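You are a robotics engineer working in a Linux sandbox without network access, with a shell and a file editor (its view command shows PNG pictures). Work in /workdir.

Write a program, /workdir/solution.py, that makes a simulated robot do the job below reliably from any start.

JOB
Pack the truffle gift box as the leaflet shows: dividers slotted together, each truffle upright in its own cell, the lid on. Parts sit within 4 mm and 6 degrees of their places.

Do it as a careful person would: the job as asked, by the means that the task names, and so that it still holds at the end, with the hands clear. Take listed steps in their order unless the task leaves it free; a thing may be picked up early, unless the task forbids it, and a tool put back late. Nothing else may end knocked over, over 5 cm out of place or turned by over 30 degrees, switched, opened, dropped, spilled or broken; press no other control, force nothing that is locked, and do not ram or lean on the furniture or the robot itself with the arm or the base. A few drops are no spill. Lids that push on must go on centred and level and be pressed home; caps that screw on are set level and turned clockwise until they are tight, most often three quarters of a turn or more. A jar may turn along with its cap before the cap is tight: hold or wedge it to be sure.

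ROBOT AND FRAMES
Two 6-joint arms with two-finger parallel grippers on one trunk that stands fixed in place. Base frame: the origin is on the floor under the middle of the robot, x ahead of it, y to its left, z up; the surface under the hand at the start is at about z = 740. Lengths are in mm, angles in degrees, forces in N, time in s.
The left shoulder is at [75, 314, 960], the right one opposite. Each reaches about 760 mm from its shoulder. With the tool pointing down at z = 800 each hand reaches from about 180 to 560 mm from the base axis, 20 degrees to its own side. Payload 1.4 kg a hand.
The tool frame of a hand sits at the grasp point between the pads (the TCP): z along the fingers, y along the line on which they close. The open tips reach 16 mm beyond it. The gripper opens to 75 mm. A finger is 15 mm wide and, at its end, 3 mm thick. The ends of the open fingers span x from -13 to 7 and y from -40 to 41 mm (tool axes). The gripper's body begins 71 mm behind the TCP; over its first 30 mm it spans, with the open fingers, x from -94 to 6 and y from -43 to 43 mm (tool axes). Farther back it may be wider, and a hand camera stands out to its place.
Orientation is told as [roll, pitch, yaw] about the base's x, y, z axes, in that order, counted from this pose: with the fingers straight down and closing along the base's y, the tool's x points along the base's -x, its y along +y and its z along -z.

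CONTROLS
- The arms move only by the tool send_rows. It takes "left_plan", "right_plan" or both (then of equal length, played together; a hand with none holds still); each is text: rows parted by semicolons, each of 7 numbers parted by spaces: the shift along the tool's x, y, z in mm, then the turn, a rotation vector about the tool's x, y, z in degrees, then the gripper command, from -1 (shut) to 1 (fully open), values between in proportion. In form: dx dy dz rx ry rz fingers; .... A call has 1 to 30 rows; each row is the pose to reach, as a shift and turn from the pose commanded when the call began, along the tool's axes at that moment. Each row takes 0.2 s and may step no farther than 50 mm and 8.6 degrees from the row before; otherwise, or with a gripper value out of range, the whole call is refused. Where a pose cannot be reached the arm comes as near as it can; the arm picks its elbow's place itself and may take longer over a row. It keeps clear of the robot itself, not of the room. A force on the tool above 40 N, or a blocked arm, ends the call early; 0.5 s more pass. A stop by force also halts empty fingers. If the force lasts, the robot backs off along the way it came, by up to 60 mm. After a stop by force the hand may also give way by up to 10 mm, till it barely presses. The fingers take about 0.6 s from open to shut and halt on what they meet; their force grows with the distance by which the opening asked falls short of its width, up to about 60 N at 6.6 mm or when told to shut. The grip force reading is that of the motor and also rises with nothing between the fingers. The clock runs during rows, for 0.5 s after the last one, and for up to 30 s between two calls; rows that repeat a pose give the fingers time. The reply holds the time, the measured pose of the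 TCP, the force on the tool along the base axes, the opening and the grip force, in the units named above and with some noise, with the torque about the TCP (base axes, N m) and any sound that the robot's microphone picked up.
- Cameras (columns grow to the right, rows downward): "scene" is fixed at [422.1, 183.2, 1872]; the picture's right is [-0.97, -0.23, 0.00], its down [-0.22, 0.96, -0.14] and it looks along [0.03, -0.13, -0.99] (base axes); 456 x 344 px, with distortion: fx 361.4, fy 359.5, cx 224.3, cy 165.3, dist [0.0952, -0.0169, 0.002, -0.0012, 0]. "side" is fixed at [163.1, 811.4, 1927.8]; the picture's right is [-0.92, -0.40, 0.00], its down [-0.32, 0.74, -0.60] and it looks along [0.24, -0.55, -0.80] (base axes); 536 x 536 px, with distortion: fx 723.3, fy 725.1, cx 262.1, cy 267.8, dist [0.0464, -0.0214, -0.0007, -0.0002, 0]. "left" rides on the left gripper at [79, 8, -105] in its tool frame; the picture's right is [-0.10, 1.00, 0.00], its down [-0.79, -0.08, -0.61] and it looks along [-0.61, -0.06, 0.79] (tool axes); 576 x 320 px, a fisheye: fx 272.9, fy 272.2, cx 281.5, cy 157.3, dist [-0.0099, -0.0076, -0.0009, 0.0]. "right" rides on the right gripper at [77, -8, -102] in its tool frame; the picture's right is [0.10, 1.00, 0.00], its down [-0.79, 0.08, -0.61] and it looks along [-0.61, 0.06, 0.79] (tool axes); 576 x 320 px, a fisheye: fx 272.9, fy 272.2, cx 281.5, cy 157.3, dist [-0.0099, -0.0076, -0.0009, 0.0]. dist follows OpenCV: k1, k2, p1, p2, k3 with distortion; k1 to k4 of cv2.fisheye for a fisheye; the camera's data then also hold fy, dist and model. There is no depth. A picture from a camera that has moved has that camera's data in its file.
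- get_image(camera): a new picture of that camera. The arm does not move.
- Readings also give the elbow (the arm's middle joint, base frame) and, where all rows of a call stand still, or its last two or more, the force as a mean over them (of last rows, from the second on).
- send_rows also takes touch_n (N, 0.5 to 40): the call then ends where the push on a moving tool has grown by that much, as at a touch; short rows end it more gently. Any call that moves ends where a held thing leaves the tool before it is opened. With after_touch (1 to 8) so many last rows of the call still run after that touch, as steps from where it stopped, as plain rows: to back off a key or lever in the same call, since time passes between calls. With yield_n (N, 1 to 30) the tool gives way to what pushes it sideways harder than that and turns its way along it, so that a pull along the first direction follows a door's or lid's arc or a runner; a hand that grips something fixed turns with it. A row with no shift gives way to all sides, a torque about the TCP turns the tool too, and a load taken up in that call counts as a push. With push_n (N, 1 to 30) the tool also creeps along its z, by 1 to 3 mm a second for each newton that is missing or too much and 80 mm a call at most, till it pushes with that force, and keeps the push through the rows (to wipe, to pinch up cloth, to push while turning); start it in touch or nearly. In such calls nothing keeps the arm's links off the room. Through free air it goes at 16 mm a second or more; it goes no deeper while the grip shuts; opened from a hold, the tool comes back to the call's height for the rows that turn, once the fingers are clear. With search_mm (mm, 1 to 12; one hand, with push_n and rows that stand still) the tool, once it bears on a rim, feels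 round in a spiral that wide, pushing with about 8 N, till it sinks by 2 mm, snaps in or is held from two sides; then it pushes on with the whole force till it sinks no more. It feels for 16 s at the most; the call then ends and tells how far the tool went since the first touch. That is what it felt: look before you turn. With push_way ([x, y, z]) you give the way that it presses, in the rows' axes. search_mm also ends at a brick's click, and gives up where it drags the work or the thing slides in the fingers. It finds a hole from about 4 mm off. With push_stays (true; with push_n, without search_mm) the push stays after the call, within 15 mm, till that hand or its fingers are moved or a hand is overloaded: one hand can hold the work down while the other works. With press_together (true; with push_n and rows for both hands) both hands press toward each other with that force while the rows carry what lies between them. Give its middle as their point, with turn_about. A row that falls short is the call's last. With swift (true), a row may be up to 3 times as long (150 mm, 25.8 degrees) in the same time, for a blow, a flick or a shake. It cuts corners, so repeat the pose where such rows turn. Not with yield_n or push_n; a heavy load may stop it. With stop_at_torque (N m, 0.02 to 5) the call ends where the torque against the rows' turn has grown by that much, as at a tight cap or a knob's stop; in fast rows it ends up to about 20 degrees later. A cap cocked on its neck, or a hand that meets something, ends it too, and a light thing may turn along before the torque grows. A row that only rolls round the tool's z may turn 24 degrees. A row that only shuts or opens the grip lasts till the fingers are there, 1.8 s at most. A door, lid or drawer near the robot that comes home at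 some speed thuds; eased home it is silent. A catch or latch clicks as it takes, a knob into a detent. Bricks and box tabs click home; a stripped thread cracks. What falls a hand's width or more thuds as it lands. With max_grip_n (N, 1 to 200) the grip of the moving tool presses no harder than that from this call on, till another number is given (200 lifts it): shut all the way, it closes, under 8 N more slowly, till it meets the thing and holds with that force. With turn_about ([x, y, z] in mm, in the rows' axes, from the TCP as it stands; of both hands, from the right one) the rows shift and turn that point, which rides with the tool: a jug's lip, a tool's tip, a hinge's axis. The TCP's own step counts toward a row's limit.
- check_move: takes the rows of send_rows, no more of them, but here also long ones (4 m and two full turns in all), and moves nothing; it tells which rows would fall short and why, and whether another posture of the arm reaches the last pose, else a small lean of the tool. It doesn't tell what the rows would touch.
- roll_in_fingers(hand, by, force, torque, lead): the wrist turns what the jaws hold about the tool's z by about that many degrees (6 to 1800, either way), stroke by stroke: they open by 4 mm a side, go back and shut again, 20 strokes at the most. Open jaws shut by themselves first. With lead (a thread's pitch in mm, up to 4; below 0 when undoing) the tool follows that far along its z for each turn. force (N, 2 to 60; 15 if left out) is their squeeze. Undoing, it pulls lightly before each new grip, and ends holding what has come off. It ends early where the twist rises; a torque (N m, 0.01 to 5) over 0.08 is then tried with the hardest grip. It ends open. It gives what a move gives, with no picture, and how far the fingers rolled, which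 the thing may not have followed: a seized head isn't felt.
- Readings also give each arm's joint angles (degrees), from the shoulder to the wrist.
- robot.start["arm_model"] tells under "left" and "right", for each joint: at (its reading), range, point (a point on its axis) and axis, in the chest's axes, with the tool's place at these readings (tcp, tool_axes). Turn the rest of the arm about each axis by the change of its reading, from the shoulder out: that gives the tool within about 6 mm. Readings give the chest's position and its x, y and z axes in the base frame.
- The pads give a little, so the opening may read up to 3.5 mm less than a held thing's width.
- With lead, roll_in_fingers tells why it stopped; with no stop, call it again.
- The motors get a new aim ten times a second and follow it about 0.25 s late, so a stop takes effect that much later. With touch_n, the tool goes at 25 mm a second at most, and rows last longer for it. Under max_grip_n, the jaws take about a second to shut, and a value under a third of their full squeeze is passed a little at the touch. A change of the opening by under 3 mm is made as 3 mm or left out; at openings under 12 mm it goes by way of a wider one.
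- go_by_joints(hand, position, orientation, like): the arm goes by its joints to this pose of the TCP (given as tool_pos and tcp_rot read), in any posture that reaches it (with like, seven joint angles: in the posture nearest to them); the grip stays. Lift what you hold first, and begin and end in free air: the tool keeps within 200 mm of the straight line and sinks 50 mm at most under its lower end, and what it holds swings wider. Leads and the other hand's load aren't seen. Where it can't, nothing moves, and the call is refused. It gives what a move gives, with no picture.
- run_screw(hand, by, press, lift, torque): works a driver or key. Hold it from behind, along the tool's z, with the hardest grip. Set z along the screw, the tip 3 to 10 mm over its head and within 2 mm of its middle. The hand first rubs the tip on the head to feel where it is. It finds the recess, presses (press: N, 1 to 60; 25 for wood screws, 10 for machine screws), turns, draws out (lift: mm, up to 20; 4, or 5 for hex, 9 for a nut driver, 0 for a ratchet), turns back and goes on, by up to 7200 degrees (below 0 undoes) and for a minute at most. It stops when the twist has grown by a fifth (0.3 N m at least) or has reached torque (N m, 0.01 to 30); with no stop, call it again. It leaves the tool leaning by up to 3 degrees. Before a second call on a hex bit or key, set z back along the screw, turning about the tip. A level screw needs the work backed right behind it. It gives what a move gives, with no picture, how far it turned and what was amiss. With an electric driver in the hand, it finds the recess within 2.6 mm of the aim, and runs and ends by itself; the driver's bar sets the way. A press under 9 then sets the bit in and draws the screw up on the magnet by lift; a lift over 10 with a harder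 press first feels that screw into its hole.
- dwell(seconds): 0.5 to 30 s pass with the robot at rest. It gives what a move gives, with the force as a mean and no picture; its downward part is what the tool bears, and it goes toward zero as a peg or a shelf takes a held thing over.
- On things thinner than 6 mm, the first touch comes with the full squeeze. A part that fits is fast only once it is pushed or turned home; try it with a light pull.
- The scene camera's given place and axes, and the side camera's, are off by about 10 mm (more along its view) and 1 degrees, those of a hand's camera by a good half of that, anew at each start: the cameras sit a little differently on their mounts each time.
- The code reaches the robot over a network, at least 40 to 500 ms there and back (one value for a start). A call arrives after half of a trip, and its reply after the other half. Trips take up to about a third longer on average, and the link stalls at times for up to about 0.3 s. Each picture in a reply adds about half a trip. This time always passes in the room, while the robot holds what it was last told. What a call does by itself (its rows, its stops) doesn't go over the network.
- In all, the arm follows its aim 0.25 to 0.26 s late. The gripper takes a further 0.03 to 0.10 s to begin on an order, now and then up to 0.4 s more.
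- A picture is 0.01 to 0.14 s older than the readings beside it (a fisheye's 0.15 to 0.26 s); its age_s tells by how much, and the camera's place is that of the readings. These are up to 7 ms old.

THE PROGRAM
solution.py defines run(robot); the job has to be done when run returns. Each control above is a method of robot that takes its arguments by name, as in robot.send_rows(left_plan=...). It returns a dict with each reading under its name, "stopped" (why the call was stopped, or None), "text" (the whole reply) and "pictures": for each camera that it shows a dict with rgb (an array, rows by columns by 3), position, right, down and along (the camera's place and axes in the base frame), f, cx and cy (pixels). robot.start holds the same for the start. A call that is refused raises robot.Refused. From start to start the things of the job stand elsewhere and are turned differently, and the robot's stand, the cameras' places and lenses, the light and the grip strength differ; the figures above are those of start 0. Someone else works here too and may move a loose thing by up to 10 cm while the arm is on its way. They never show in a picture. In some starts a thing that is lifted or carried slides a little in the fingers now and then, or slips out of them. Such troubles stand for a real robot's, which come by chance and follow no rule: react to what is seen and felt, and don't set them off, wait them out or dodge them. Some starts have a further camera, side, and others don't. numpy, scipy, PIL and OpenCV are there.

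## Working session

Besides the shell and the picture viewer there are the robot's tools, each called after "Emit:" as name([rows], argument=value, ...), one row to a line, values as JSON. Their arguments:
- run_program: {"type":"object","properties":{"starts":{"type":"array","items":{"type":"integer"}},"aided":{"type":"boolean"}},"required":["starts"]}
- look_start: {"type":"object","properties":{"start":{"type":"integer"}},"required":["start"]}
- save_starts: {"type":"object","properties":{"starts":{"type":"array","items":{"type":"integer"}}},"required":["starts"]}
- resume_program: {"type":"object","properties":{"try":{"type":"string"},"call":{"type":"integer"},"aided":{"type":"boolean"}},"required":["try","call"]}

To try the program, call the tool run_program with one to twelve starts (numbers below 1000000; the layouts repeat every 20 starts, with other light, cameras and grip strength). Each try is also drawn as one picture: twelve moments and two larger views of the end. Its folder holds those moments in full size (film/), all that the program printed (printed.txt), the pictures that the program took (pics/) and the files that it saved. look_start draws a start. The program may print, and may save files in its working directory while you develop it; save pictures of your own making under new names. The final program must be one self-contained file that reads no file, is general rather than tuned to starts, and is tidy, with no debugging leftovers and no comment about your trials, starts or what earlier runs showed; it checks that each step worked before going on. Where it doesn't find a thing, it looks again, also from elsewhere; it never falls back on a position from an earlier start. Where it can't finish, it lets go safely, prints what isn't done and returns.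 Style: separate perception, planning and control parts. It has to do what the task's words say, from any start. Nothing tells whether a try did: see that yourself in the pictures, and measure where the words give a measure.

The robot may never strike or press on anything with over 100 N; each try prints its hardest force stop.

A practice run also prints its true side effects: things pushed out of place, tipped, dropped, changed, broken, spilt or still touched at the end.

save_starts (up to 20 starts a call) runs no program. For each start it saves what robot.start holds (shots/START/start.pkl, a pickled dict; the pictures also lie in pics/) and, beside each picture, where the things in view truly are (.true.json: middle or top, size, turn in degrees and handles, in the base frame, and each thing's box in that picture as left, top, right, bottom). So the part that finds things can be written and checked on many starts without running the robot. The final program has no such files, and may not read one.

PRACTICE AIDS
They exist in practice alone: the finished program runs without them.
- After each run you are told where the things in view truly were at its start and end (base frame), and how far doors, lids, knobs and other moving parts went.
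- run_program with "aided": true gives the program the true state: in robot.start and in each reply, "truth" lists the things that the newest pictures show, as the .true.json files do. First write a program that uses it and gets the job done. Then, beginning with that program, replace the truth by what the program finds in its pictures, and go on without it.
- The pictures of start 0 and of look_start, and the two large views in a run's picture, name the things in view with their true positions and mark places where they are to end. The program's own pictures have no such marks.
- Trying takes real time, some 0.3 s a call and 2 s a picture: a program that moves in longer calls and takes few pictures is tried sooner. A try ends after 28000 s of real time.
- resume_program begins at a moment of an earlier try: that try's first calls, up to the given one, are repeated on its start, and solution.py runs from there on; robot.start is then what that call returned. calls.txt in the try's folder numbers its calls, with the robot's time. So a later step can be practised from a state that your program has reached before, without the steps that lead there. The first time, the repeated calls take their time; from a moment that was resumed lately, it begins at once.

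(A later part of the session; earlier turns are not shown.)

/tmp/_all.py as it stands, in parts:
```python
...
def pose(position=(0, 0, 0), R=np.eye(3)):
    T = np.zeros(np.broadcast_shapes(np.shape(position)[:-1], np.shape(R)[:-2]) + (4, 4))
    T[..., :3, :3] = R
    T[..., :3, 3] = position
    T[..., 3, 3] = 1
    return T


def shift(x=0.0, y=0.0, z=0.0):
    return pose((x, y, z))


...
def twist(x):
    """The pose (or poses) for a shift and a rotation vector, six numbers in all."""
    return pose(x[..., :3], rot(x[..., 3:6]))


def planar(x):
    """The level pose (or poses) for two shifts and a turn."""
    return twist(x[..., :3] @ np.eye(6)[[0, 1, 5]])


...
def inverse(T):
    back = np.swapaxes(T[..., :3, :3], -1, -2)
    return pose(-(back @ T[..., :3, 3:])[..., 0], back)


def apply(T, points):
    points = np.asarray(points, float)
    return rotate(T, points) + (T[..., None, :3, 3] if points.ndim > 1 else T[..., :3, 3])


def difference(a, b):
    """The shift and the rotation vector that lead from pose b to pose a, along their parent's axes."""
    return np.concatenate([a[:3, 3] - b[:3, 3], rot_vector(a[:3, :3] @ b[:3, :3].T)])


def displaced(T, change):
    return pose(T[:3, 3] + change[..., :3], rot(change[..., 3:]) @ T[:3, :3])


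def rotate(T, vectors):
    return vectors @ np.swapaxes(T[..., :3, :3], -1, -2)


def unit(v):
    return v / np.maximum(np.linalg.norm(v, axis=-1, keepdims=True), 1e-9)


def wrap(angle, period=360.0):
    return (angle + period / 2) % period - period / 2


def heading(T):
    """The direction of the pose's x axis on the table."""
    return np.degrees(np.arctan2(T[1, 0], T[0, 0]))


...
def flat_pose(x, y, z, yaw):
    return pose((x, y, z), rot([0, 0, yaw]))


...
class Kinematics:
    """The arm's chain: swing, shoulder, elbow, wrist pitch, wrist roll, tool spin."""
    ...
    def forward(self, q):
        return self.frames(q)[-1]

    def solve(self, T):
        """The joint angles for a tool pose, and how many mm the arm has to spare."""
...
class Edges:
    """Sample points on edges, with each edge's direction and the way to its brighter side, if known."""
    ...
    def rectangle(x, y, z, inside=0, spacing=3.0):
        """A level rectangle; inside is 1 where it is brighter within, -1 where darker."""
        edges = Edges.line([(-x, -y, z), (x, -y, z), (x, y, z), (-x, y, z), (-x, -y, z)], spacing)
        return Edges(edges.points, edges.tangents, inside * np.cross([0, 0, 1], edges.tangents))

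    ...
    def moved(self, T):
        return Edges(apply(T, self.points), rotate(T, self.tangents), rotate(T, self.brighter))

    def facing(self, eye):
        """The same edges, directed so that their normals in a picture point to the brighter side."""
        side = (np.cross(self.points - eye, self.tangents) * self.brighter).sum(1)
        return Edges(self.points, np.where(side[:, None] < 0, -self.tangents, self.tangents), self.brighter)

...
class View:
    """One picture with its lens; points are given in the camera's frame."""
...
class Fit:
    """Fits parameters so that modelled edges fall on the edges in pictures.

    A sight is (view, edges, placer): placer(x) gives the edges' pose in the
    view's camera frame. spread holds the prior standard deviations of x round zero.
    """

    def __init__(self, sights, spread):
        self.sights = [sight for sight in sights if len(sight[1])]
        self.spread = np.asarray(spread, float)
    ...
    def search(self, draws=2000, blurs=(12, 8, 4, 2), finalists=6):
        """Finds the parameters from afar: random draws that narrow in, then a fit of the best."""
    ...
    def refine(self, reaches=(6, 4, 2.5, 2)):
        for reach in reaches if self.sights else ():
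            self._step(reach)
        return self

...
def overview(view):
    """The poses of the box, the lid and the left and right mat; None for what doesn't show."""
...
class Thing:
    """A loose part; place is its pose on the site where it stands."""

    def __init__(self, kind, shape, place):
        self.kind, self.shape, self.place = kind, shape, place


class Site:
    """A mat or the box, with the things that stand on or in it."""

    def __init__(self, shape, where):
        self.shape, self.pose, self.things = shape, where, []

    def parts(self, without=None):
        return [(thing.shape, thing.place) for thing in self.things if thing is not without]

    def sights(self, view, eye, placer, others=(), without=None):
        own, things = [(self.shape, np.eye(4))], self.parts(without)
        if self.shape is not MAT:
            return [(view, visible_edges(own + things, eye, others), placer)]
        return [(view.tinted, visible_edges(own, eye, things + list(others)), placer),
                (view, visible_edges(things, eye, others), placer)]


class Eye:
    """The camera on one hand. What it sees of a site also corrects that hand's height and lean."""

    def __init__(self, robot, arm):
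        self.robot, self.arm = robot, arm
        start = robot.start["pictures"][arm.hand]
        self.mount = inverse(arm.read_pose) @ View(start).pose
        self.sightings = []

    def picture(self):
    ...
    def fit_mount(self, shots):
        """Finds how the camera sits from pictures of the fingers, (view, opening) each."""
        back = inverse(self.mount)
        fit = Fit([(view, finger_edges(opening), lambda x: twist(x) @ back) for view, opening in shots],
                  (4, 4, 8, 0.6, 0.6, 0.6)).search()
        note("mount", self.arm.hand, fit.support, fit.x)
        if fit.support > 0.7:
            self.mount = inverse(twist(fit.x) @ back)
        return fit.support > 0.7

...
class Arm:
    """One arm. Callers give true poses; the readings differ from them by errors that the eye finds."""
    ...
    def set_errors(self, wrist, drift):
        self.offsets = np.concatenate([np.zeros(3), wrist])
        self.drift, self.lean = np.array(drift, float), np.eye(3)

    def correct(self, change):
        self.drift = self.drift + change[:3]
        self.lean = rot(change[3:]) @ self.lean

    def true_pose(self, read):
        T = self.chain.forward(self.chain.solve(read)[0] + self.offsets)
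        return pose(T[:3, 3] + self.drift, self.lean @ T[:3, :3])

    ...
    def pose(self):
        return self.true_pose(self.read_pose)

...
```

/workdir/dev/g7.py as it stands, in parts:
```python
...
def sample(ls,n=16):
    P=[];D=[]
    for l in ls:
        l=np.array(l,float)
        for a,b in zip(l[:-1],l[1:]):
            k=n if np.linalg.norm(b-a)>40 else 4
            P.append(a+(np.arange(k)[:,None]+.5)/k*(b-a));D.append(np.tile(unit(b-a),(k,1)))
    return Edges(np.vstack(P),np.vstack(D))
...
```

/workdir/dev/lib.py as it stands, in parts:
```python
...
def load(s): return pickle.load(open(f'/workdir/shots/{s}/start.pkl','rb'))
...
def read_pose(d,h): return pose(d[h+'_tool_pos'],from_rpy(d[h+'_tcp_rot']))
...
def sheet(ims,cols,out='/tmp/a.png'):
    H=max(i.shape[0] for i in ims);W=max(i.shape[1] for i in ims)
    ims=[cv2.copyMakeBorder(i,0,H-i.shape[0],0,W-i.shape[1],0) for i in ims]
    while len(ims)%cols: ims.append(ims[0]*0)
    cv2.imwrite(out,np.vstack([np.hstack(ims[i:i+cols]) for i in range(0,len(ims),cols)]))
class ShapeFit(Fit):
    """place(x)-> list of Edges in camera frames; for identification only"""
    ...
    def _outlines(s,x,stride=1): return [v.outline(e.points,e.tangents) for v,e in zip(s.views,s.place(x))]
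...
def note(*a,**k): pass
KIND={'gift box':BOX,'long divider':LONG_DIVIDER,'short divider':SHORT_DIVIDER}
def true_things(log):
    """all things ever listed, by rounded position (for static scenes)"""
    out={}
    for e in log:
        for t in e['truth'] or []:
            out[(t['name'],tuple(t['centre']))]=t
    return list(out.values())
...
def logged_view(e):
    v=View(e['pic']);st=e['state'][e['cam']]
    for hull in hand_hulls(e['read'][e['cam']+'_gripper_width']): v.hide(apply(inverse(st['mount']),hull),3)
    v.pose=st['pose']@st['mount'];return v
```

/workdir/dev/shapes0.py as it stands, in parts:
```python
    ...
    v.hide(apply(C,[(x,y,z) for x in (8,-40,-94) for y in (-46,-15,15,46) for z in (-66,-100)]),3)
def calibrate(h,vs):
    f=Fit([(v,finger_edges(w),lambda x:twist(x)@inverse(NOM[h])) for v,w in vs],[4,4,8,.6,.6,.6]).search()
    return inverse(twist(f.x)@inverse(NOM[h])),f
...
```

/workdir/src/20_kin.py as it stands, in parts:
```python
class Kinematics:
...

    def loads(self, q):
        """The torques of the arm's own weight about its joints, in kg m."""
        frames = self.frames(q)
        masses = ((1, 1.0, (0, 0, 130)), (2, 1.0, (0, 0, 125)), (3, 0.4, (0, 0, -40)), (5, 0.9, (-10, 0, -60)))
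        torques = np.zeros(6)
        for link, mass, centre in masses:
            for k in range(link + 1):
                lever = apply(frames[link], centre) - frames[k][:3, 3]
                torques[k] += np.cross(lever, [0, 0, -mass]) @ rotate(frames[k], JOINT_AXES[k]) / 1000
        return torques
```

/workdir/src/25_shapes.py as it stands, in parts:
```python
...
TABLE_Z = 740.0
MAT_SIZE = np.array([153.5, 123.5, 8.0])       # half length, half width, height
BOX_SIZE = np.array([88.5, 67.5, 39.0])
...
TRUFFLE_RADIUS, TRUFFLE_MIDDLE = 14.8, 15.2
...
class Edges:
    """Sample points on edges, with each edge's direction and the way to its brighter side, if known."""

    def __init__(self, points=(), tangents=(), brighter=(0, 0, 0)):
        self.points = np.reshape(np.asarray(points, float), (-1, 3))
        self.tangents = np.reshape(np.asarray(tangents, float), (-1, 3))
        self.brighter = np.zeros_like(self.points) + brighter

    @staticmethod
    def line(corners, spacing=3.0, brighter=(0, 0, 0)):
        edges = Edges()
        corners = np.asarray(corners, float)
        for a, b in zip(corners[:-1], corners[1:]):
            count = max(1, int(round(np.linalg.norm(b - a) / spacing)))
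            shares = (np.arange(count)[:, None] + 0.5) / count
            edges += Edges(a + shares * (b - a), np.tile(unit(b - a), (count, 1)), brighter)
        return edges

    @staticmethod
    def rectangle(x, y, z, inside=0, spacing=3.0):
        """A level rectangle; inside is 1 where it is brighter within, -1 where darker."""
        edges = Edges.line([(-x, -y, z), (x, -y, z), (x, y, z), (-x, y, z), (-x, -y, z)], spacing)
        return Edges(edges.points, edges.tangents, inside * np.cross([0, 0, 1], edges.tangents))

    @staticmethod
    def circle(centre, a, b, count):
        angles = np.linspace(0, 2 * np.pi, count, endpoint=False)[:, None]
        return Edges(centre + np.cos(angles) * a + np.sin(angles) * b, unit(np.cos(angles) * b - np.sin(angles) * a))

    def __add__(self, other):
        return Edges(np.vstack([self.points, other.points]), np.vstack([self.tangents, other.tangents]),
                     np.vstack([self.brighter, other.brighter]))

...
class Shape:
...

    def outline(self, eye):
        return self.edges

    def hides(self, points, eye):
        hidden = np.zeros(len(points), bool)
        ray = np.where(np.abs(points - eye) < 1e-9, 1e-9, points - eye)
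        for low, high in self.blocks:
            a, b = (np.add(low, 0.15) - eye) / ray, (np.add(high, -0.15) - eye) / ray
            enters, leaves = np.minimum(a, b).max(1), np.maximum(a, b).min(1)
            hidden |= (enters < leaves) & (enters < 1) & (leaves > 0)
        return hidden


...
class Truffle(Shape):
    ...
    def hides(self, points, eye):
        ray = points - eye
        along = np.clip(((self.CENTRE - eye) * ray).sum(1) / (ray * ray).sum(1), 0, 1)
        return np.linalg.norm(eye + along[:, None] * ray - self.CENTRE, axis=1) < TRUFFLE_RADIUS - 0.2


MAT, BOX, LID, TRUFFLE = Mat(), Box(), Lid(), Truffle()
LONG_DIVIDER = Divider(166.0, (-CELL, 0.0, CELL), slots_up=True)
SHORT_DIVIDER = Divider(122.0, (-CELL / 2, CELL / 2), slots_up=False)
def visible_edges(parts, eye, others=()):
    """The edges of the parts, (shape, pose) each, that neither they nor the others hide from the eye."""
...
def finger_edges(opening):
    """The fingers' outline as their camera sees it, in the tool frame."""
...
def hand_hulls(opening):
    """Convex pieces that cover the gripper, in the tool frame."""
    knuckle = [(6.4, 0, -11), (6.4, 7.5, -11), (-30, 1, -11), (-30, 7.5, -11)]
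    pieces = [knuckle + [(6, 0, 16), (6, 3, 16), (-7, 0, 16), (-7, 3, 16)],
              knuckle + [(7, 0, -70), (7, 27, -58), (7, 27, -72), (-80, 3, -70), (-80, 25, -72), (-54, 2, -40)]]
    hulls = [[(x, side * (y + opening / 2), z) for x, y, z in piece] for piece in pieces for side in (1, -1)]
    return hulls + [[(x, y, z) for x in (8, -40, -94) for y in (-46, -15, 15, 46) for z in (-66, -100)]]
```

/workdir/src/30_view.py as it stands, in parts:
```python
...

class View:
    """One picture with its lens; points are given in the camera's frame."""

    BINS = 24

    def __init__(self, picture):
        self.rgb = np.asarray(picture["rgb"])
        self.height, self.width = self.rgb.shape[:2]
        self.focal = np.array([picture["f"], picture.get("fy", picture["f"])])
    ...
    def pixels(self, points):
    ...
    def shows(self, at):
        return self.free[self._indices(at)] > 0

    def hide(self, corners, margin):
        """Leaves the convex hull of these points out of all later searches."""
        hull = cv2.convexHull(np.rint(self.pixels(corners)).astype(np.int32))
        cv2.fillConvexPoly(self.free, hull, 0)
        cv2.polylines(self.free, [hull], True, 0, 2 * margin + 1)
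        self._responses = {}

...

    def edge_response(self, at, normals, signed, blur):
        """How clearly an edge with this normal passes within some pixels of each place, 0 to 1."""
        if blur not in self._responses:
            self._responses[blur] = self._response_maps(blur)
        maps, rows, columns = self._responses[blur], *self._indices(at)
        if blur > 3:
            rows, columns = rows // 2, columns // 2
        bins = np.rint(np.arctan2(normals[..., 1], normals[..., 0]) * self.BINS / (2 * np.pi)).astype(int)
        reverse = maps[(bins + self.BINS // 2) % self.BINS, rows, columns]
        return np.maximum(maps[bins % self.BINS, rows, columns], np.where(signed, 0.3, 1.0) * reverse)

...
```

```bash
cd /workdir/dev; cat > t7.py <<'E'
from lib import *
OUT=pickle.load(open('/tmp/D6.pkl','rb'))
for s in (8,5,13):
    L=pickle.load(open(f'/workdir/runs/006_start{s}/log.pkl','rb'));M0={}
    for e in L:
        h=e['cam']
        if h=='scene': continue
        R=read_pose(e['read'],h);m=inverse(R)@View(e['pic']).pose;M0.setdefault(h,m)
        if e['n']>=17:
            K=Kinematics(1 if h=='left' else -1);q,sp=K.solve(R)
            print(s,e['n'],h,difference(m,M0[h]),'spare %.0f'%sp,q.round(0),e['read'][h+'_joint angles'],e['pic'].get('age_s'))
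E
python t7.py | grep right; sed -n 38,50p ../runs/006_start8/calls.txt | cut -c1-300
```

```text
8 32 right [ 0.2   0.02  0.01  0.03  0.01 -0.05] spare 101 [   1.   33.   73. -116.   -0.   -0.] [1.2, 33.1, 0.0, 86.7, 50.1, 90.1, 0.1] 0.232
8 34 right [ 0.03  0.39 -0.11  0.04  0.01  0.  ] spare 46 [  7.  48.  49. -98.  -7. -49.] [7.1, 48.3, 0.0, 62.3, 67.9, 97.2, 48.7] 0.236
8 36 right [ 0.56  0.14  0.48 -0.04  0.04 -0.  ] spare 30 [   2.   54.   40. -110.   -0.    1.] [2.3, 53.7, 0.0, 53.3, 56.4, 90.0, -1.2] 0.247
8 38 right [ 0.84  0.11  0.35  0.01 -0.05  0.02] spare 52 [   2.   51.   52. -139.    1.    1.] [2.2, 50.9, 0.0, 65.9, 27.3, 89.0, -1.3] 0.229
8 40 right [ 0.38 -0.38  0.04  0.01 -0.05  0.  ] spare 41 [ -3.  49.  46. -96.   8.  49.] [-2.6, 49.4, 0.0, 59.6, 69.8, 81.6, -49.2] 0.257
8 42 right [ 0.69 -0.55  0.25 -0.04  0.03  0.03] spare 2 [ 33.  70.   9. -93.   1.   1.] [33.4, 70.6, 0.0, 22.7, 73.7, 88.5, -0.7] 0.254
8 44 right [ 1.66 -0.18  0.11 -0.02  0.25 -0.03] spare 0 [  33.   79.    2. -107.    1.    0.] [33.3, 78.4, 0.0, 16.2, 58.5, 88.7, -0.2] 0.234
5 32 right [ 0.03  0.36  0.06 -0.06 -0.03 -0.  ] spare 72 [   6.   40.   61. -112.    0.   -0.] [5.6, 40.2, 0.0, 75.2, 54.1, 89.9, 0.3] 0.193
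5 34 right [ 0.75 -0.03 -0.33  0.03 -0.04 -0.01] spare 42 [   9.   49.   47. -103.  -10.  -49.] [9.3, 48.5, 0.0, 60.5, 63.0, 100.4, 49.4] 0.206
5 36 right [-0.07  0.17 -0.03  0.03  0.02 -0.01] spare 44 [   3.   49.   48. -120.   -1.    2.] [3.3, 49.0, 0.0, 61.2, 46.1, 91.1, -2.1] 0.203
5 38 right [ 0.5   0.27 -0.22  0.02  0.   -0.03] spare 76 [   3.   44.   63. -151.    0.    3.] [2.8, 44.2, 0.0, 76.6, 15.1, 89.8, -3.3] 0.197
5 40 right [-0.46  0.05  0.26 -0.11 -0.04 -0.02] spare 67 [  -2.   42.   59. -110.    8.   50.] [-1.9, 41.6, 0.0, 72.6, 56.4, 82.4, -50.0] 0.187
5 42 right [ 0.26  0.23 -0.31  0.    0.09  0.03] spare 2 [  32.   69.   10. -102.    1.    0.] [31.6, 69.0, 0.0, 24.4, 63.6, 89.5, -0.1] 0.195
5 44 right [ 0.43  0.56 -0.05  0.02 -0.03  0.  ] spare 1 [  30.   75.    8. -115.   -1.   -0.] [30.0, 74.6, 0.0, 22.7, 50.5, 91.0, 0.1] 0.211
13 32 right [-0.05  0.23  0.04  0.01  0.   -0.01] spare 96 [   3.   35.   71. -116.    0.   -0.] [2.6, 34.6, 0.0, 84.7, 50.6, 89.9, 0.0] 0.213
13 34 right [-0.77  0.07 -0.08 -0.07  0.   -0.05] spare 58 [   8.   44.   55. -104.   -9.  -49.] [8.4, 44.3, 0.0, 68.5, 62.3, 98.8, 49.3] 0.234
13 36 right [ 0.02  0.55 -0.16  0.03  0.   -0.04] spare 43 [   3.   49.   47. -117.   -1.    2.] [3.0, 49.4, 0.0, 60.6, 49.7, 91.2, -1.5] 0.228
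13 38 right [ 0.36  0.46 -0.33  0.02 -0.03 -0.  ] spare 69 [   3.   46.   60. -146.   -1.    2.] [2.8, 46.3, 0.0, 73.9, 20.3, 90.9, -1.5] 0.217
13 40 right [ 0.4   0.9  -0.17 -0.    0.02 -0.07] spare 56 [  -2.   45.   54. -104.    7.   50.] [-2.1, 44.6, 0.0, 67.8, 62.5, 82.6, -49.7] 0.223
13 42 right [ 0.52  0.97 -0.35  0.07 -0.07  0.03] spare 12 [  32.   61.   25. -105.    0.    1.] [32.0, 61.2, 0.0, 39.0, 61.6, 90.0, -0.9] 0.22
13 44 right [ 0.41  0.29 -0.4  -0.01 -0.01 -0.02] spare 11 [  32.   68.   23. -119.   -0.    0.] [32.2, 68.2, 0.0, 37.2, 46.8, 90.1, -0.3] 0.21
38 59.6 s get_image
39 62.9 s send_rows
40 63.1 s get_image
41 66.7 s send_rows
42 66.9 s get_image
43 68.8 s send_rows
44 69.0 s get_image
45 73.5 s send_rows
```

```bash
cd /workdir/dev; cat > t8.py <<'E'
from lib import *
OUT=pickle.load(open('/tmp/D6.pkl','rb'))
for s in (8,5,11,13):
  L={e['n']:e for e in pickle.load(open(f'/workdir/runs/006_start{s}/log.pkl','rb'))}
  for h,side in (('left',1),('right',-1)):
    K=Kinematics(side);e0=[e for e in L.values() if e['cam']==h][0];m0=inverse(read_pose(e0['read'],h))@View(e0['pic']).pose
    V=[(n,o) for (ss,n),o in OUT.items() if ss==s and o['h']==h and o['sup']>.55 and (s,n)!=(5,42)]
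    Q={n:K.solve(View(L[n]['pic']).pose@inverse(m0))[0] for n,o in V}
    for name,pj,pd in (('wrist+drift',[.01,.01,.01,5,5,5],20),('joints',[5]*6,.01),('all',[5]*6,20)):
        def r(x,show=False):
            out=[]
            for n,o in V:
                T=shift(*x[6:9])@K.forward(Q[n]+x[:6]);d=difference(o['D'],T)
                if show: print('    ',n,d)
                out+=[d/np.hypot(o['dev'],[.7,.7,.7,.2,.2,.2])]
            return np.r_[np.ravel(out),x[:6]/pj,x[6:]/pd]
        f=least_squares(r,np.zeros(9));print(s,h,name,f.x,'cost %.0f'%f.cost)
        if name=='all' and s in(8,5): r(f.x,True)
E
python t8.py
```

```text
8 left wrist+drift [ 0.   -0.    0.    2.07 -1.93 -3.85  7.2   3.59 -0.76] cost 29
8 left joints [ 0.58  1.57 -2.52  2.95 -2.19 -4.38  0.   -0.    0.  ] cost 45
8 left all [ 0.5   0.44  1.14  0.48 -2.14 -4.31  6.94 -0.16  7.29] cost 20
     17 [ 0.45 -0.59  0.97 -0.23 -0.33 -0.24]
     19 [ 0.36 -1.89  0.72 -0.16 -0.01 -0.03]
     21 [-0.53  0.51  0.62 -0.27 -0.12  0.05]
     23 [-0.16  0.61 -1.22 -0.09  0.25  0.04]
     25 [ 0.57  1.05  0.86  0.08 -0.12  0.01]
     27 [-0.5   0.66 -0.78  0.27 -0.34  0.23]
     29 [-0.21 -0.08 -1.17  0.27 -0.19  0.05]
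8 right wrist+drift [ -0.01  -0.     0.    -7.42  -0.82   1.96 -29.37   4.12   6.96] cost 219
8 right joints [  1.2   -7.02  10.64 -10.12  -1.12   0.76  -0.    -0.    -0.  ] cost 208
8 right all [  0.93  -5.83   4.72  -6.33  -0.9    1.01 -11.82  -1.68 -17.66] cost 101
     32 [ 2.45 -2.02  2.13  0.46  1.27 -0.12]
     34 [-1.95 -1.79 -2.95  0.08  1.61 -0.23]
     40 [-2.32 -0.11 -3.65  0.6   1.88  0.12]
     44 [ 0.35  2.73  3.53  0.22 -0.96  0.04]
5 left wrist+drift [ 0.    0.    0.   -1.33 -0.48 -1.76 -5.93  0.51  1.71] cost 41
5 left joints [ 0.04 -1.2   1.68 -1.52 -0.54 -1.77 -0.    0.   -0.  ] cost 74
5 left all [ 0.68  1.08 -0.61 -1.81 -0.77 -2.38 -9.2  -4.69  7.33] cost 29
     17 [-0.05 -1.04  0.48 -0.13 -0.73 -0.15]
     19 [ 0.43 -1.5   0.07  0.09 -0.06  0.02]
     21 [ 0.21 -1.03  0.47 -0.02 -0.16  0.3 ]
     23 [-0.34  0.07 -0.87 -0.69  0.35  0.14]
     25 [ 0.38  1.    0.71 -0.28 -0.15  0.01]
     27 [ 0.58 -0.2   0.52  0.44 -0.12 -0.06]
     29 [-1.15  2.09 -1.22  0.31 -0.19 -0.15]
5 right wrist+drift [ 0.01  0.   -0.    2.58 -0.25  2.16  7.34  1.26 -2.37] cost 117
5 right joints [ 0.11  2.81 -4.61  4.46 -0.44  2.09 -0.   -0.   -0.  ] cost 51
5 right all [ -0.02   1.14  -8.02   9.47  -0.43   2.22   3.4    2.09 -28.35] cost 42
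     32 [-1.41 -0.35  0.73  0.11 -0.42 -0.21]
     34 [ 2.79 -0.63  1.   -0.08 -0.39 -0.1 ]
     36 [ 0.44  2.36  0.76  0.07 -0.08  0.01]
     38 [-6.28  2.57  0.86  0.1  -0.13 -0.15]
     40 [-1.64  4.04 -0.03  0.   -0.52  0.15]
     44 [-0.35 -2.28 -1.77 -0.28 -0.01  0.3 ]
11 left wrist+drift [-0.    0.   -0.    1.3   0.56  0.74  4.23 -1.45  0.4 ] cost 27
11 left joints [-0.11  0.95 -1.7   1.98  0.62  0.82  0.   -0.    0.  ] cost 33
11 left all [-0.49  0.43  1.43 -0.5   0.76  1.18  5.6   2.19  9.69] cost 20
11 right wrist+drift [ 0.    0.   -0.   -1.96 -1.48  2.1  -9.63  5.64  0.92] cost 22
11 right joints [ 0.97 -1.84  3.01 -2.92 -1.84  1.2  -0.   -0.   -0.  ] cost 37
11 right all [  0.17   0.08  -1.84  -0.16  -1.57   1.95 -10.43   4.23  -6.46] cost 18
13 left wrist+drift [ 0.   -0.    0.    0.73 -2.17  0.94  2.33  8.18  0.6 ] cost 72
13 left joints [ 1.02  0.36 -0.76  1.12 -2.56  0.   -0.    0.    0.  ] cost 72
13 left all [ 0.36  0.91  2.95 -3.16 -2.38  0.63  2.65  5.69 20.07] cost 54
13 right wrist+drift [-0.   -0.    0.   -1.86  0.48  0.65 -8.37 -1.84  1.19] cost 26
13 right joints [ 0.14 -1.91  3.11 -2.68  0.39  0.51 -0.   -0.   -0.  ] cost 67
13 right all [-0.22  0.19 -0.64 -1.43  0.57  0.86 -9.67 -0.26 -0.08] cost 26
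```

```bash
cd /workdir/dev; cat > t9.py <<'E'
from lib import *
OUT=pickle.load(open('/tmp/D6.pkl','rb'))
for s in (8,5,11,13):
  LL=pickle.load(open(f'/workdir/runs/006_start{s}/log.pkl','rb'));L={e['n']:e for e in LL}
  T=true_things(LL)
  for h,ns in (('left',(17,19,21,25)),('right',(32,34,40))):
    if h=='left':
        P=np.array([t['centre'][:2] for t in T if 'truffle' in t['name']]);dv=np.array([t['centre'][:2] for t in T if 'long' in t['name']]).mean(0)
        a=np.degrees(np.arctan2(*(dv-P.mean(0))[::-1]));G=flat_pose(*P.mean(0),740,a)@shift(54)
    else: G=flat_pose(582,-275,740,0)
    views=[logged_view(L[n]).tinted for n in ns];C=[OUT[s,n]['D']@OUT[s,n]['M'] for n in ns]
    def place(x):
        out=[]
        for c in C:
            B=G@planar(x);eye=apply(inverse(B),c[:3,3])
            E=Edges.rectangle(1,1,0,1,.04);E=Edges(E.points*[153.5+x[3],123.5+x[4],0],E.tangents,E.brighter)
            E0=Edges.rectangle(153.5,123.5,0,1,6);E0=Edges(E0.points*[1+x[3]/153.5,1+x[4]/123.5,0],E0.tangents,E0.brighter)
            near=((eye-E0.points)*np.cross(E0.tangents,[0,0,1])).sum(1)>0
            E0.points[:,2]=np.where(near,1.5+x[5],7.4)
            out.append(E0.facing(eye).moved(inverse(c)@B))
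        return out
    f=ShapeFit(views,place,[4,4,1,3,3,3]);f.sights=[(v,e,None) for v,e in zip(views,place(f.x))];f.refine((6,4,3,2,2));print(s,h,f.x,f.deviation,round(f.support,2))
E
python t9.py
```

```text
Traceback (most recent call last):
  File "/workdir/dev/t9.py", line 22, in <module>
    f=ShapeFit(views,place,[4,4,1,3,3,3]);f.sights=[(v,e,None) for v,e in zip(views,place(f.x))];f.refine((6,4,3,2,2));print(s,h,f.x,f.deviation,round(f.support,2))
  File "/workdir/dev/lib.py", line 28, in __init__
    Fit.__init__(s,[(v,None,None) for v in views],spread);s.place=place;s.views=views
    ~~~~~~~~~~~~^^^^^^^^^^^^^^^^^^^^^^^^^^^^^^^^^^^^^^^^^
  File "/tmp/_all.py", line 511, in __init__
    self.sights = [sight for sight in sights if len(sight[1])]
                                                ~~~^^^^^^^^^^
TypeError: object of type 'NoneType' has no len()
```

```bash
cd /workdir/dev; sed -i 's/Fit.__init__(s,\[(v,None,None) for v in views\],spread)/Fit.__init__(s,[(v,e,None) for v,e in zip(views,place(np.zeros(len(spread))))],spread)/' lib.py; python t9.py
```

```text
8 left [ 0.95 -7.34  3.92 -0.13  1.27 -0.81] [0.49 0.1  0.07 0.49 0.1  2.75] 0.59
8 right [-0.55  0.21 -0.07  0.23  0.92  1.91] [0.24 0.11 0.07 0.24 0.11 0.91] 0.9
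5 left [ 1.97 -7.38  4.06  1.2   1.57 -0.53] [0.54 0.11 0.08 0.54 0.1  2.91] 0.61
5 right [ 1.66 -0.01 -0.12  2.09  1.02 -0.21] [0.23 0.1  0.06 0.23 0.1  2.3 ] 0.94
11 left [-0.86 -7.59  4.06  1.57  0.94  3.17] [0.38 0.1  0.07 0.38 0.1  0.81] 0.68
11 right [ 2.86  0.25 -0.07  3.14  0.96 -0.21] [0.31 0.1  0.07 0.31 0.1  0.94] 0.84
13 left [-0.58 -7.32  4.09 -0.17  1.18 -2.17] [1.01 0.13 0.08 0.99 0.1  2.41] 0.56
13 right [ 2.25  0.23 -0.2   2.75  1.28  0.16] [0.27 0.12 0.07 0.27 0.12 1.13] 0.87
```

```bash
cd /workdir/dev; cat > t10.py <<'E'
from lib import *
ims=[]
for s in (8,5,11,13):
  L={e['n']:e for e in pickle.load(open(f'/workdir/runs/006_start{s}/log.pkl','rb'))}
  for n in (17,25,34):
    v=View(L[n]['pic']);c=v.image;y=(c[...,1]-c[...,2])/(c.sum(-1)+30)
    m=cv2.applyColorMap(np.clip((y+.1)*600,0,255).astype(np.uint8),cv2.COLORMAP_TURBO)
    ims.append(np.hstack([v.rgb[::-1,::-1,::-1][60:,90:490],m[::-1,::-1][60:,90:490]])[::4//3,::1])
sheet([cv2.resize(i,None,fx=.8,fy=.8,interpolation=cv2.INTER_AREA) for i in ims],3)
E
python t10.py
```

```text
(no output)
```

View /tmp/a.png

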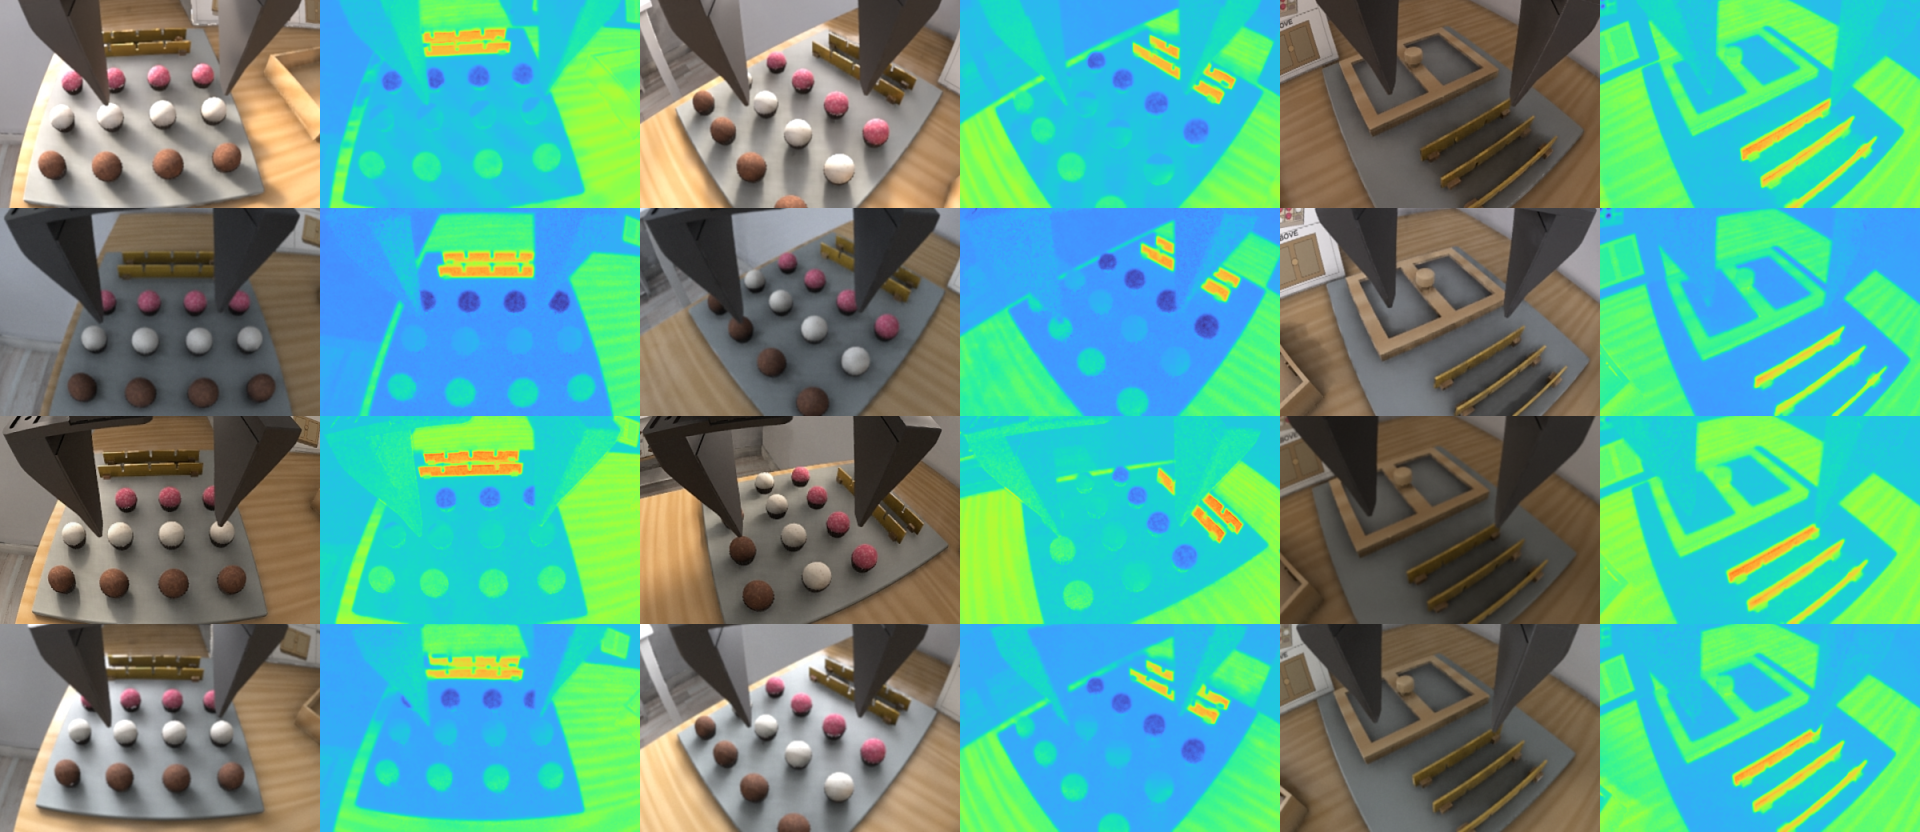

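```bash
cd /workdir; python - <<'E'
import re
p='src/25_shapes.py';s=open(p).read()
s=s.replace("np.array([153.5, 123.5, 8.0]) ","np.array([154.8, 124.6, 8.0]) ")
old=s[s.index("    def outline(self, eye):\n        ray = self.CENTRE - eye"):s.index("    def hides(self, points, eye):\n        ray = points - eye")]
new='''    @staticmethod
    def rims(centres, eye, count):
        """Points and tangents round the outlines of balls, lowest point first."""
        ray = centres[..., None, :] - eye
        share = TRUFFLE_RADIUS / np.linalg.norm(ray, axis=-1, keepdims=True)
        across = unit(np.cross(ray, [0.01, 0.02, 1]))
        down = np.cross(unit(ray), across)
        angles = np.linspace(0, 2 * np.pi, count, endpoint=False)[:, None]
        outward = np.cos(angles) * down + np.sin(angles) * across
        points = centres[..., None, :] - ray * share ** 2 + outward * TRUFFLE_RADIUS * np.sqrt(1 - share ** 2)
        return points, np.cross(unit(ray), outward)

    def outline(self, eye):
        rim = Edges(*self.rims(self.CENTRE, eye, 44))
        return rim[rim.points[:, 2] > TRUFFLE_MIDDLE - 1]

'''
s=s.replace(old,new)
old=s[s.index("    @staticmethod\n    def circle("):s.index("    def __add__")]
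s=s.replace(old,'')
open(p,'w').write(s)
p='src/20_kin.py';s=open(p).read()
s=s[:s.index("\n    def loads(")]
open(p,'w').write(s)
p='src/30_view.py';s=open(p).read()
s=s.replace('''class View:''','''def yellowness(colours):
    """Below 0 for pink, near 0 for grey, about 0.12 for wood and 0.25 for gold card."""
    return (colours[..., 1] - colours[..., 2]) / (colours.sum(-1) + 30)


class View:''')
s=s.replace('''    def edge_response(''','''    def sample(self, points, frame):
        """The colours at points of another frame, and whether they show."""
        at = self.pixels(apply(inverse(self.pose) @ frame, points))
        return self.colours(at), self.shows(at)

    def edge_response(''')
open(p,'w').write(s)
E
cat > src/45_eye.py <<'E'


class Thing:
    """A loose part; place is its pose on the site where it stands."""

    def __init__(self, kind, shape, place):
        self.kind, self.shape, self.place = kind, shape, place


class Site:
    """A mat or the box, with the things that stand on or in it."""

    def __init__(self, shape, where):
        self.shape, self.pose, self.things = shape, where, []

    def parts(self, without=None):
        return [(thing.shape, thing.place) for thing in self.things if thing is not without]

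    def camera(self, view):
        return apply(inverse(self.pose), view.pose[:3, 3])

    def sights(self, view, eye, placer, others=(), without=None):
        own, things = [(self.shape, np.eye(4))], self.parts(without)
        if self.shape is not MAT:
            return [(view, visible_edges(own + things, eye, others), placer)]
        return [(view.tinted, visible_edges(own, eye, things + list(others)), placer),
                (view, visible_edges(things, eye, others), placer)]

    def fit(self, thing, views, spread=(2, 2, 1)):
        """Fits the thing's place to the views; returns how much of its outline they confirm."""
        start, others = thing.place, self.parts(thing) + [(self.shape, np.eye(4))]
        sights = []
        for view in views:
            edges = visible_edges([(thing.shape, start)], self.camera(view), others).moved(inverse(start))
            sights.append((view, edges, lambda x, T=inverse(view.pose) @ self.pose @ start: T @ planar(x)))
        fit = Fit(sights, np.array(spread) * (1, 1, 0.001 if thing.shape is TRUFFLE else 1))
        fit = fit.search(draws=600, finalists=3) if max(spread) > 2 else fit.refine((4, 3, 2))
        note("fit", thing.kind, fit.support, fit.x, fit=fit if len(views) == 1 else None)
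        if fit.support > 0.4:
            thing.place = start @ planar(fit.x)
        return fit.support


class Eye:
    """The camera on one hand. What it sees of a site also corrects that hand's height and lean."""

    def __init__(self, robot, arm):
        self.robot, self.arm = robot, arm
        self.mount = self.told_mount = inverse(arm.read_pose) @ View(robot.start["pictures"][arm.hand]).pose

    def picture(self):
        view = View(self.robot.get_image(camera=self.arm.hand)["pictures"][self.arm.hand])
        self.arm.read_pose = view.read_pose = view.pose @ inverse(self.told_mount)
        return view

    def fit_mount(self, shots):
        """Finds how the camera sits from pictures of the fingers, (view, opening) each."""
        back = inverse(self.mount)
        fit = Fit([(view, finger_edges(opening), lambda x: twist(x) @ back) for view, opening in shots],
                  (4, 4, 8, 0.6, 0.6, 0.6)).search()
        note("mount", self.arm.hand, fit.support, fit.x)
        if fit.support > 0.7:
            self.mount = inverse(twist(fit.x) @ back)
        return fit.support > 0.7

    def view(self):
        view = self.picture()
        for hull in hand_hulls(self.arm.opening):
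            view.hide(apply(inverse(self.mount), hull), 3)
        view.pose = self.arm.pose @ self.mount
        return view

    def calibrate(self, site, views):
        """Finds the wrist's offsets, the hand's height and the site's pose from several views of the site."""
        chain, back, start = self.arm.chain, inverse(self.mount), site.pose
        joints = np.array([chain.solve(view.read_pose)[0] for view in views])
        middle = np.mean([view.read_pose[:3, 3] for view in views], 0)

        def hands(x):
            T = chain.forward(joints + x[..., None, 3:6] @ np.eye(6)[3:])
            drift = middle - T[..., :3, 3].mean(-2) + x[..., 6:] * (0, 0, 1)
            return pose(drift[..., None, :]) @ T, drift

        sights = []
        for k, view in enumerate(views):
            sights += site.sights(view, site.camera(view), lambda x, k=k: back @ inverse(hands(x)[0][..., k, :, :]) @ start @ planar(x))
        fit = Fit(sights, (16, 16, 2.5, 3, 3, 3, 3)).search(draws=5000)
        note("calibrate", self.arm.hand, fit.support, fit.x, fit=fit)
        if fit.support < 0.5:
            return False
        self.arm.set_errors(fit.x[3:6], hands(fit.x)[1])
        site.pose = start @ planar(fit.x)
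        for view in views:
            view.pose = self.arm.true_pose(view.read_pose) @ self.mount
        return True

    def locate(self, site, view, spread=(4, 1.5, 3, 0.8), held=(), without=None, least=0.55):
        """Fits the site to the newest view; spread is (shift, turn) of the site and (height, lean) of the hand.

        held lists what is in the hand, as (shape, pose in the tool frame).
        """
        hand, back, start = self.arm.pose, inverse(self.mount), site.pose

        def change(x):
            return x[..., 3:] @ np.eye(6)[[2, 3, 4]]

        def placer(x):
            return back @ inverse(displaced(hand, change(x))) @ start @ planar(x)

        x = np.zeros(6)
        for attempt in range(2):
            camera = inverse(placer(x))
            others = [(shape, camera @ back @ T) for shape, T in held]
            fit = Fit(site.sights(view, camera[:3, 3], placer, others, without), np.array(spread)[[0, 0, 1, 2, 3, 3]])
            fit.x = x
            x = (fit.refine((3, 2)) if attempt else fit.search(draws=int(np.clip(200 * spread[0], 800, 8000)))).x
        note("locate", self.arm.hand, type(site.shape).__name__, fit.support, x, fit=fit)
        if fit.support < least:
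            return False
        site.pose = start @ planar(x)
        self.arm.correct(change(x))
        view.pose = self.arm.pose @ self.mount
        return True
E
cat > src/50_survey.py <<'E'


FLAVOURS = ("carob", "coconut", "raspberry")
GRID_STEP = 2.5


def ground_grid(margin):
    """Points on a mat and on the table round it, in the mat's frame."""
    x, y = (np.arange(-half - margin, half + margin, GRID_STEP) for half in MAT_SIZE[:2])
    x, y = np.meshgrid(x, y)
    return np.stack([x, y, MAT_SIZE[2] * ((np.abs(x) < MAT_SIZE[0]) & (np.abs(y) < MAT_SIZE[1]))], -1)


def mat_colour(mat, view):
    colours, shown = view.sample(ground_grid(-5)[::4, ::4], mat.pose)
    return np.median(colours[shown], 0) if shown.sum() > 20 else np.full(3, 100.0)


def flavour(mat, views, place):
    """A truffle's kind by the colour of its top, against the mat's grey."""
    top = np.array([[(x, y, TRUFFLE_MIDDLE + 8) for x in (-4, 0, 4) for y in (-4, 0, 4)]])
    seen = []
    for view in views:
        colours, shown = view.sample(top, mat.pose @ place)
        seen += list(colours[shown] / mat_colour(mat, view))
    if not seen:
        return None
    red, green, blue = np.median(seen, 0)
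    note("colour", np.array([red, green, blue]), red / green, blue / green)
    if red < 1.2 * green:
        return "coconut" if green > 0.9 else None
    return "raspberry" if blue > 1.02 * green else "carob"


def find_truffles(mat, views, margin):
    grid = ground_grid(margin)
    total, count = 0.0, 0.0
    for view in views:
        points, tangents = (part[..., 3:-2, :] for part in Truffle.rims(grid + Truffle.CENTRE, mat.camera(view), 18))
        T = inverse(view.pose) @ mat.pose
        at, normals = view.outline(apply(T, points), rotate(T, tangents))
        shown = view.shows(at)
        total += (view.edge_response(at, normals, False, 2) * shown).mean(-1)
        count += shown.mean(-1)
    scores = total / np.maximum(count, min(1.6, 0.7 * len(views)))
    for _ in range(20):
        best = np.unravel_index(scores.argmax(), scores.shape)
        if scores[best] < 0.3:
            break
        note("peak", float(scores[best]), grid[best])
        scores[np.linalg.norm(grid - grid[best], axis=-1) < 1.7 * TRUFFLE_RADIUS] = 0
        thing = Thing("truffle", TRUFFLE, pose(grid[best]))
        if mat.fit(thing, views) > 0.65:
            thing.kind = flavour(mat, views, thing.place)
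            if thing.kind:
                mat.things.append(thing)


def find_dividers(mat, views):
    grid = ground_grid(0)
    column = grid[:, :, None] + np.outer((3, 7, 11, 15, 19), (0, 0, 1))
    gold, count = np.ones(grid.shape[:2], np.float32), 0
    for view in views:
        colours, shown = view.sample(column, mat.pose)
        share = np.clip((yellowness(colours) - yellowness(mat_colour(mat, view)) - 0.08) / 0.12, 0, 1)
        gold = np.minimum(gold, np.where(shown, share, 1).mean(-1) ** 3).astype(np.float32)
        count += shown.all(-1)
    gold[count < min(2, len(views))] = 0
    yaws = np.arange(0, 180, 3.0)
    half = int(SHORT_DIVIDER.half / GRID_STEP)
    bar = np.zeros((2 * half + 1,) * 2, np.float32)
    bar[half] = 1 / len(bar)
    bars = [cv2.warpAffine(bar, cv2.getRotationMatrix2D((half, half), -yaw, 1), bar.shape) for yaw in yaws]
    for _ in range(8):
        scores = np.array([cv2.filter2D(gold, -1, bar, borderType=cv2.BORDER_CONSTANT) for bar in bars])
        k, row, column = np.unravel_index(scores.argmax(), scores.shape)
        if scores[k, row, column] < 0.2:
            break
        place = flat_pose(*grid[row, column], yaws[k])
        along, across = np.moveaxis(apply(inverse(place), grid)[..., :2], -1, 0)
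        strip = (np.abs(across) < 12) & (np.abs(along) < 120)
        place = place @ shift(np.average(along[strip], weights=gold[strip]))
        note("bar", float(scores[k, row, column]), place[:3, 3], yaws[k])
        gold[strip] = 0
        things = [Thing("long divider", LONG_DIVIDER, place), Thing("short divider", SHORT_DIVIDER, place)]
        supports = [mat.fit(thing, views, (8, 2.5, 1.5)) for thing in things]
        if max(supports) > 0.55:
            mat.things.append(things[int(np.argmax(supports))])
E
cat > dev/t11.py <<'E'
from lib import *
import time
def note(tag,*a,fit=None):
    if V>1 or tag in('calibrate',): print('  ',tag,*['%.2f'%x if isinstance(x,float) else x for x in a])
import lib;lib.note=note
V=int(sys.argv[1])
class R: pass
for s in map(int,sys.argv[2:]):
  LL=pickle.load(open(f'/workdir/runs/006_start{s}/log.pkl','rb'));L={e['n']:e for e in LL};T=true_things(LL)
  o=overview(View(L[15]['pic']))
  for h,ns in (('left',(17,19,25)),('right',(32,34,40))):
    t0=time.time();e0=[e for e in LL if e['cam']==h][0]
    r=R();r.start=dict(e0['read'],pictures={h:e0['pic']});arm=Arm(r,h);eye=Eye(r,arm);eye.mount=L[ns[0]]['state'][h]['mount']
    views=[]
    for n in ns:
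        r.get_image=lambda camera:dict(pictures={h:L[n]['pic']});views.append(eye.view())
    mat=Site(MAT,o[h]);eye.calibrate(mat,views);t1=time.time()
    find_dividers(mat,views);t2=time.time();find_truffles(mat,views,40)
    print(s,h,mat.pose[:2,3],heading(mat.pose),'t %.1f %.1f %.1f'%(t1-t0,t2-t1,time.time()-t2),len(mat.things))
    for t in mat.things:
        P=mat.pose@t.place;b=min(T,key=lambda u:np.linalg.norm(u['centre'][:2]-P[:2,3]));print('     ',t.kind[:5],b['name'][:5],P[:2,3]-b['centre'][:2],'%.1f'%wrap(heading(P)-b['yaw'],180) if 'div' in t.kind else '',end='')
    print()
E
cd dev; python t11.py 2 13
```

```text
Traceback (most recent call last):
  File "/workdir/dev/t11.py", line 17, in <module>
    mat=Site(MAT,o[h]);eye.calibrate(mat,views);t1=time.time()
                       ~~~~~~~~~~~~~^^^^^^^^^^^
  File "/tmp/_all.py", line 750, in calibrate
    fit = Fit(sights, (16, 16, 2.5, 3, 3, 3, 3)).search(draws=5000)
  File "/tmp/_all.py", line 547, in search
    jacobian = self._jacobian(at, normals)
  File "/tmp/_all.py", line 529, in _jacobian
    pixels = np.concatenate([view.pixels(apply(placer(nudged), edges.points))
                                               ~~~~~~^^^^^^^^
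  File "/tmp/_all.py", line 749, in <lambda>
    sights += site.sights(view, site.camera(view), lambda x, k=k: back @ inverse(hands(x)[0][..., k, :, :]) @ start @ planar(x))
                                                                                 ~~~~~^^^
  File "/tmp/_all.py", line 743, in hands
    T = chain.forward(joints + x[..., None, 3:6] @ np.eye(6)[3:])
  File "/tmp/_all.py", line 133, in forward
    return self.frames(q)[-1]
           ~~~~~~~~~~~^^^
  File "/tmp/_all.py", line 128, in frames
    T = T @ pose(offset, rot(q[..., k, None] * axis))
                         ~~~^^^^^^^^^^^^^^^^^^^^^^^^
  File "/tmp/_all.py", line 19, in rot
    return Rotation.from_rotvec(np.radians(vector)).as_matrix()
           ~~~~~~~~~~~~~~~~~~~~^^^^^^^^^^^^^^^^^^^^
  File "scipy/spatial/transform/_rotation.pyx", line 1280, in scipy.spatial.transform._rotation.Rotation.from_rotvec
ValueError: Expected `rot_vec` to have shape (3,) or (N, 3), got (7, 3, 3)
```

```bash
cd /workdir; python - <<'E'
p='src/10_geom.py';s=open(p).read()
s=s.replace('''    return Rotation.from_rotvec(np.radians(vector)).as_matrix()
''','''    vector = np.radians(vector)
    return Rotation.from_rotvec(vector.reshape(-1, 3)).as_matrix().reshape(vector.shape + (3,))
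''')
open(p,'w').write(s)
E
cd dev; python t11.py 2 13
```

```text
   calibrate left 0.52 [ 4.61 -5.89 -2.25  0.95 -4.9  -0.17  2.3 ]
   peak 0.68 [-114.8  -27.1    8. ]
   fit truffle 0.71 [-0.07  0.78 -0.  ]
   colour [0.84 0.62 0.53] 1.3571048 0.8563473
   peak 0.67 [-114.8  -84.6    8. ]
   fit truffle 0.74 [ 0.86 -0.9  -0.  ]
   colour [0.84 0.61 0.51] 1.3691343 0.8392962
   peak 0.58 [  5.2 -27.1   8. ]
   fit truffle 0.68 [ 0.59  1.28 -0.  ]
   colour [1.56 0.86 1.04] 1.8193731 1.2143332
   peak 0.57 [-114.8   32.9    8. ]
   fit truffle 0.47 [-0.54  0.63 -0.  ]
   peak 0.53 [-117.3   87.9    8. ]
   fit truffle 0.39 [-0.45  0.82 -0.  ]
   peak 0.52 [-54.8  32.9   8. ]
   fit truffle 0.55 [0.2  0.15 0.  ]
   peak 0.51 [  7.7 -84.6   8. ]
   fit truffle 0.61 [-1.58 -0.73 -0.  ]
   peak 0.49 [-52.3 -84.6   8. ]
   fit truffle 0.66 [-0.35 -1.05 -0.  ]
   colour [1.5  1.45 1.39] 1.0307169 0.9589355
   peak 0.46 [-54.8 -27.1   8. ]
   fit truffle 0.60 [ 0.78  0.71 -0.  ]
   peak 0.43 [ 5.2 32.9  8. ]
   fit truffle 0.44 [ 0.52  0.85 -0.  ]
   peak 0.38 [62.7 -2.1  8. ]
   fit truffle 0.56 [-1.47 -1.64  0.  ]
   peak 0.35 [67.7 55.4  8. ]
   fit truffle 0.50 [-1.08 -0.28  0.  ]
   peak 0.34 [ 72.7 -62.1   8. ]
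   fit truffle 0.48 [0.26 1.19 0.  ]
   peak 0.33 [-54.8  90.4   8. ]
   fit truffle 0.52 [-0.59  1.28 -0.  ]
   peak 0.31 [ 0.2 90.4  8. ]
   fit truffle 0.42 [ 0.49  1.46 -0.  ]
   peak 0.31 [132.7 -44.6   8. ]
   fit truffle 0.52 [ 2.16 -0.56 -0.  ]
13 left [582.81 341.65] -1.506234103898079 t 0.7 0.1 0.5 4
      carob carob [-0.72 -2.63]       carob carob [-1.34 -3.82]       raspb cocon [59.91 -5.31]       cocon cocon [-0.08 -5.59] 
   calibrate right 0.66 [-3.54  6.5  -0.64 -1.64  1.1   0.7   2.89]
   peak 0.32 [80.2 12.9  8. ]
   fit truffle 0.29 [ 2.31 -1.35  0.  ]
   peak 0.32 [-114.8   27.9    8. ]
   fit truffle 0.50 [1.11 1.27 0.  ]
   peak 0.30 [-117.3  -32.1    8. ]
   fit truffle 0.38 [-2.01  0.56 -0.  ]
13 right [ 582.15 -272.63] 0.29771577660170767 t 0.6 0.1 0.4 0
```

```bash
cd /workdir/dev; cat >> lib.py <<'E'
def show_fit(fit,sc=1.5):
    ims={}
    for (view,_,_),(at,_),shown,good in zip(fit.sights,fit._outlines(fit.x),fit.shown,fit.matched):
        im=ims.setdefault(id(view.rgb),cv2.resize(view.rgb[...,::-1],None,fx=sc,fy=sc,interpolation=cv2.INTER_CUBIC))
        for u,g in zip(at[shown],good[shown]):
            x,y=np.rint((u+.5)*sc-.5).astype(int);im[y:y+2,x:x+2]=(0,255,0) if g else (0,0,255)
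    return [i[::-1,::-1] for i in ims.values()]
E
sed -i "s/^def note(tag,\*a,fit=None):/IM=[]\ndef note(tag,*a,fit=None):\n    if tag=='calibrate': IM.extend(show_fit(fit,1.1));sheet(list(IM),3)/" t11.py; python t11.py 1 13
```

```text
   calibrate left 0.52 [ 4.61 -5.89 -2.25  0.95 -4.9  -0.17  2.3 ]
13 left [582.81 341.65] -1.506234103898079 t 0.7 0.1 0.5 4
      carob carob [-0.72 -2.63]       carob carob [-1.34 -3.82]       raspb cocon [59.91 -5.31]       cocon cocon [-0.08 -5.59] 
   calibrate right 0.66 [-3.54  6.5  -0.64 -1.64  1.1   0.7   2.89]
13 right [ 582.15 -272.63] 0.29771577660170767 t 0.7 0.1 0.4 0
```

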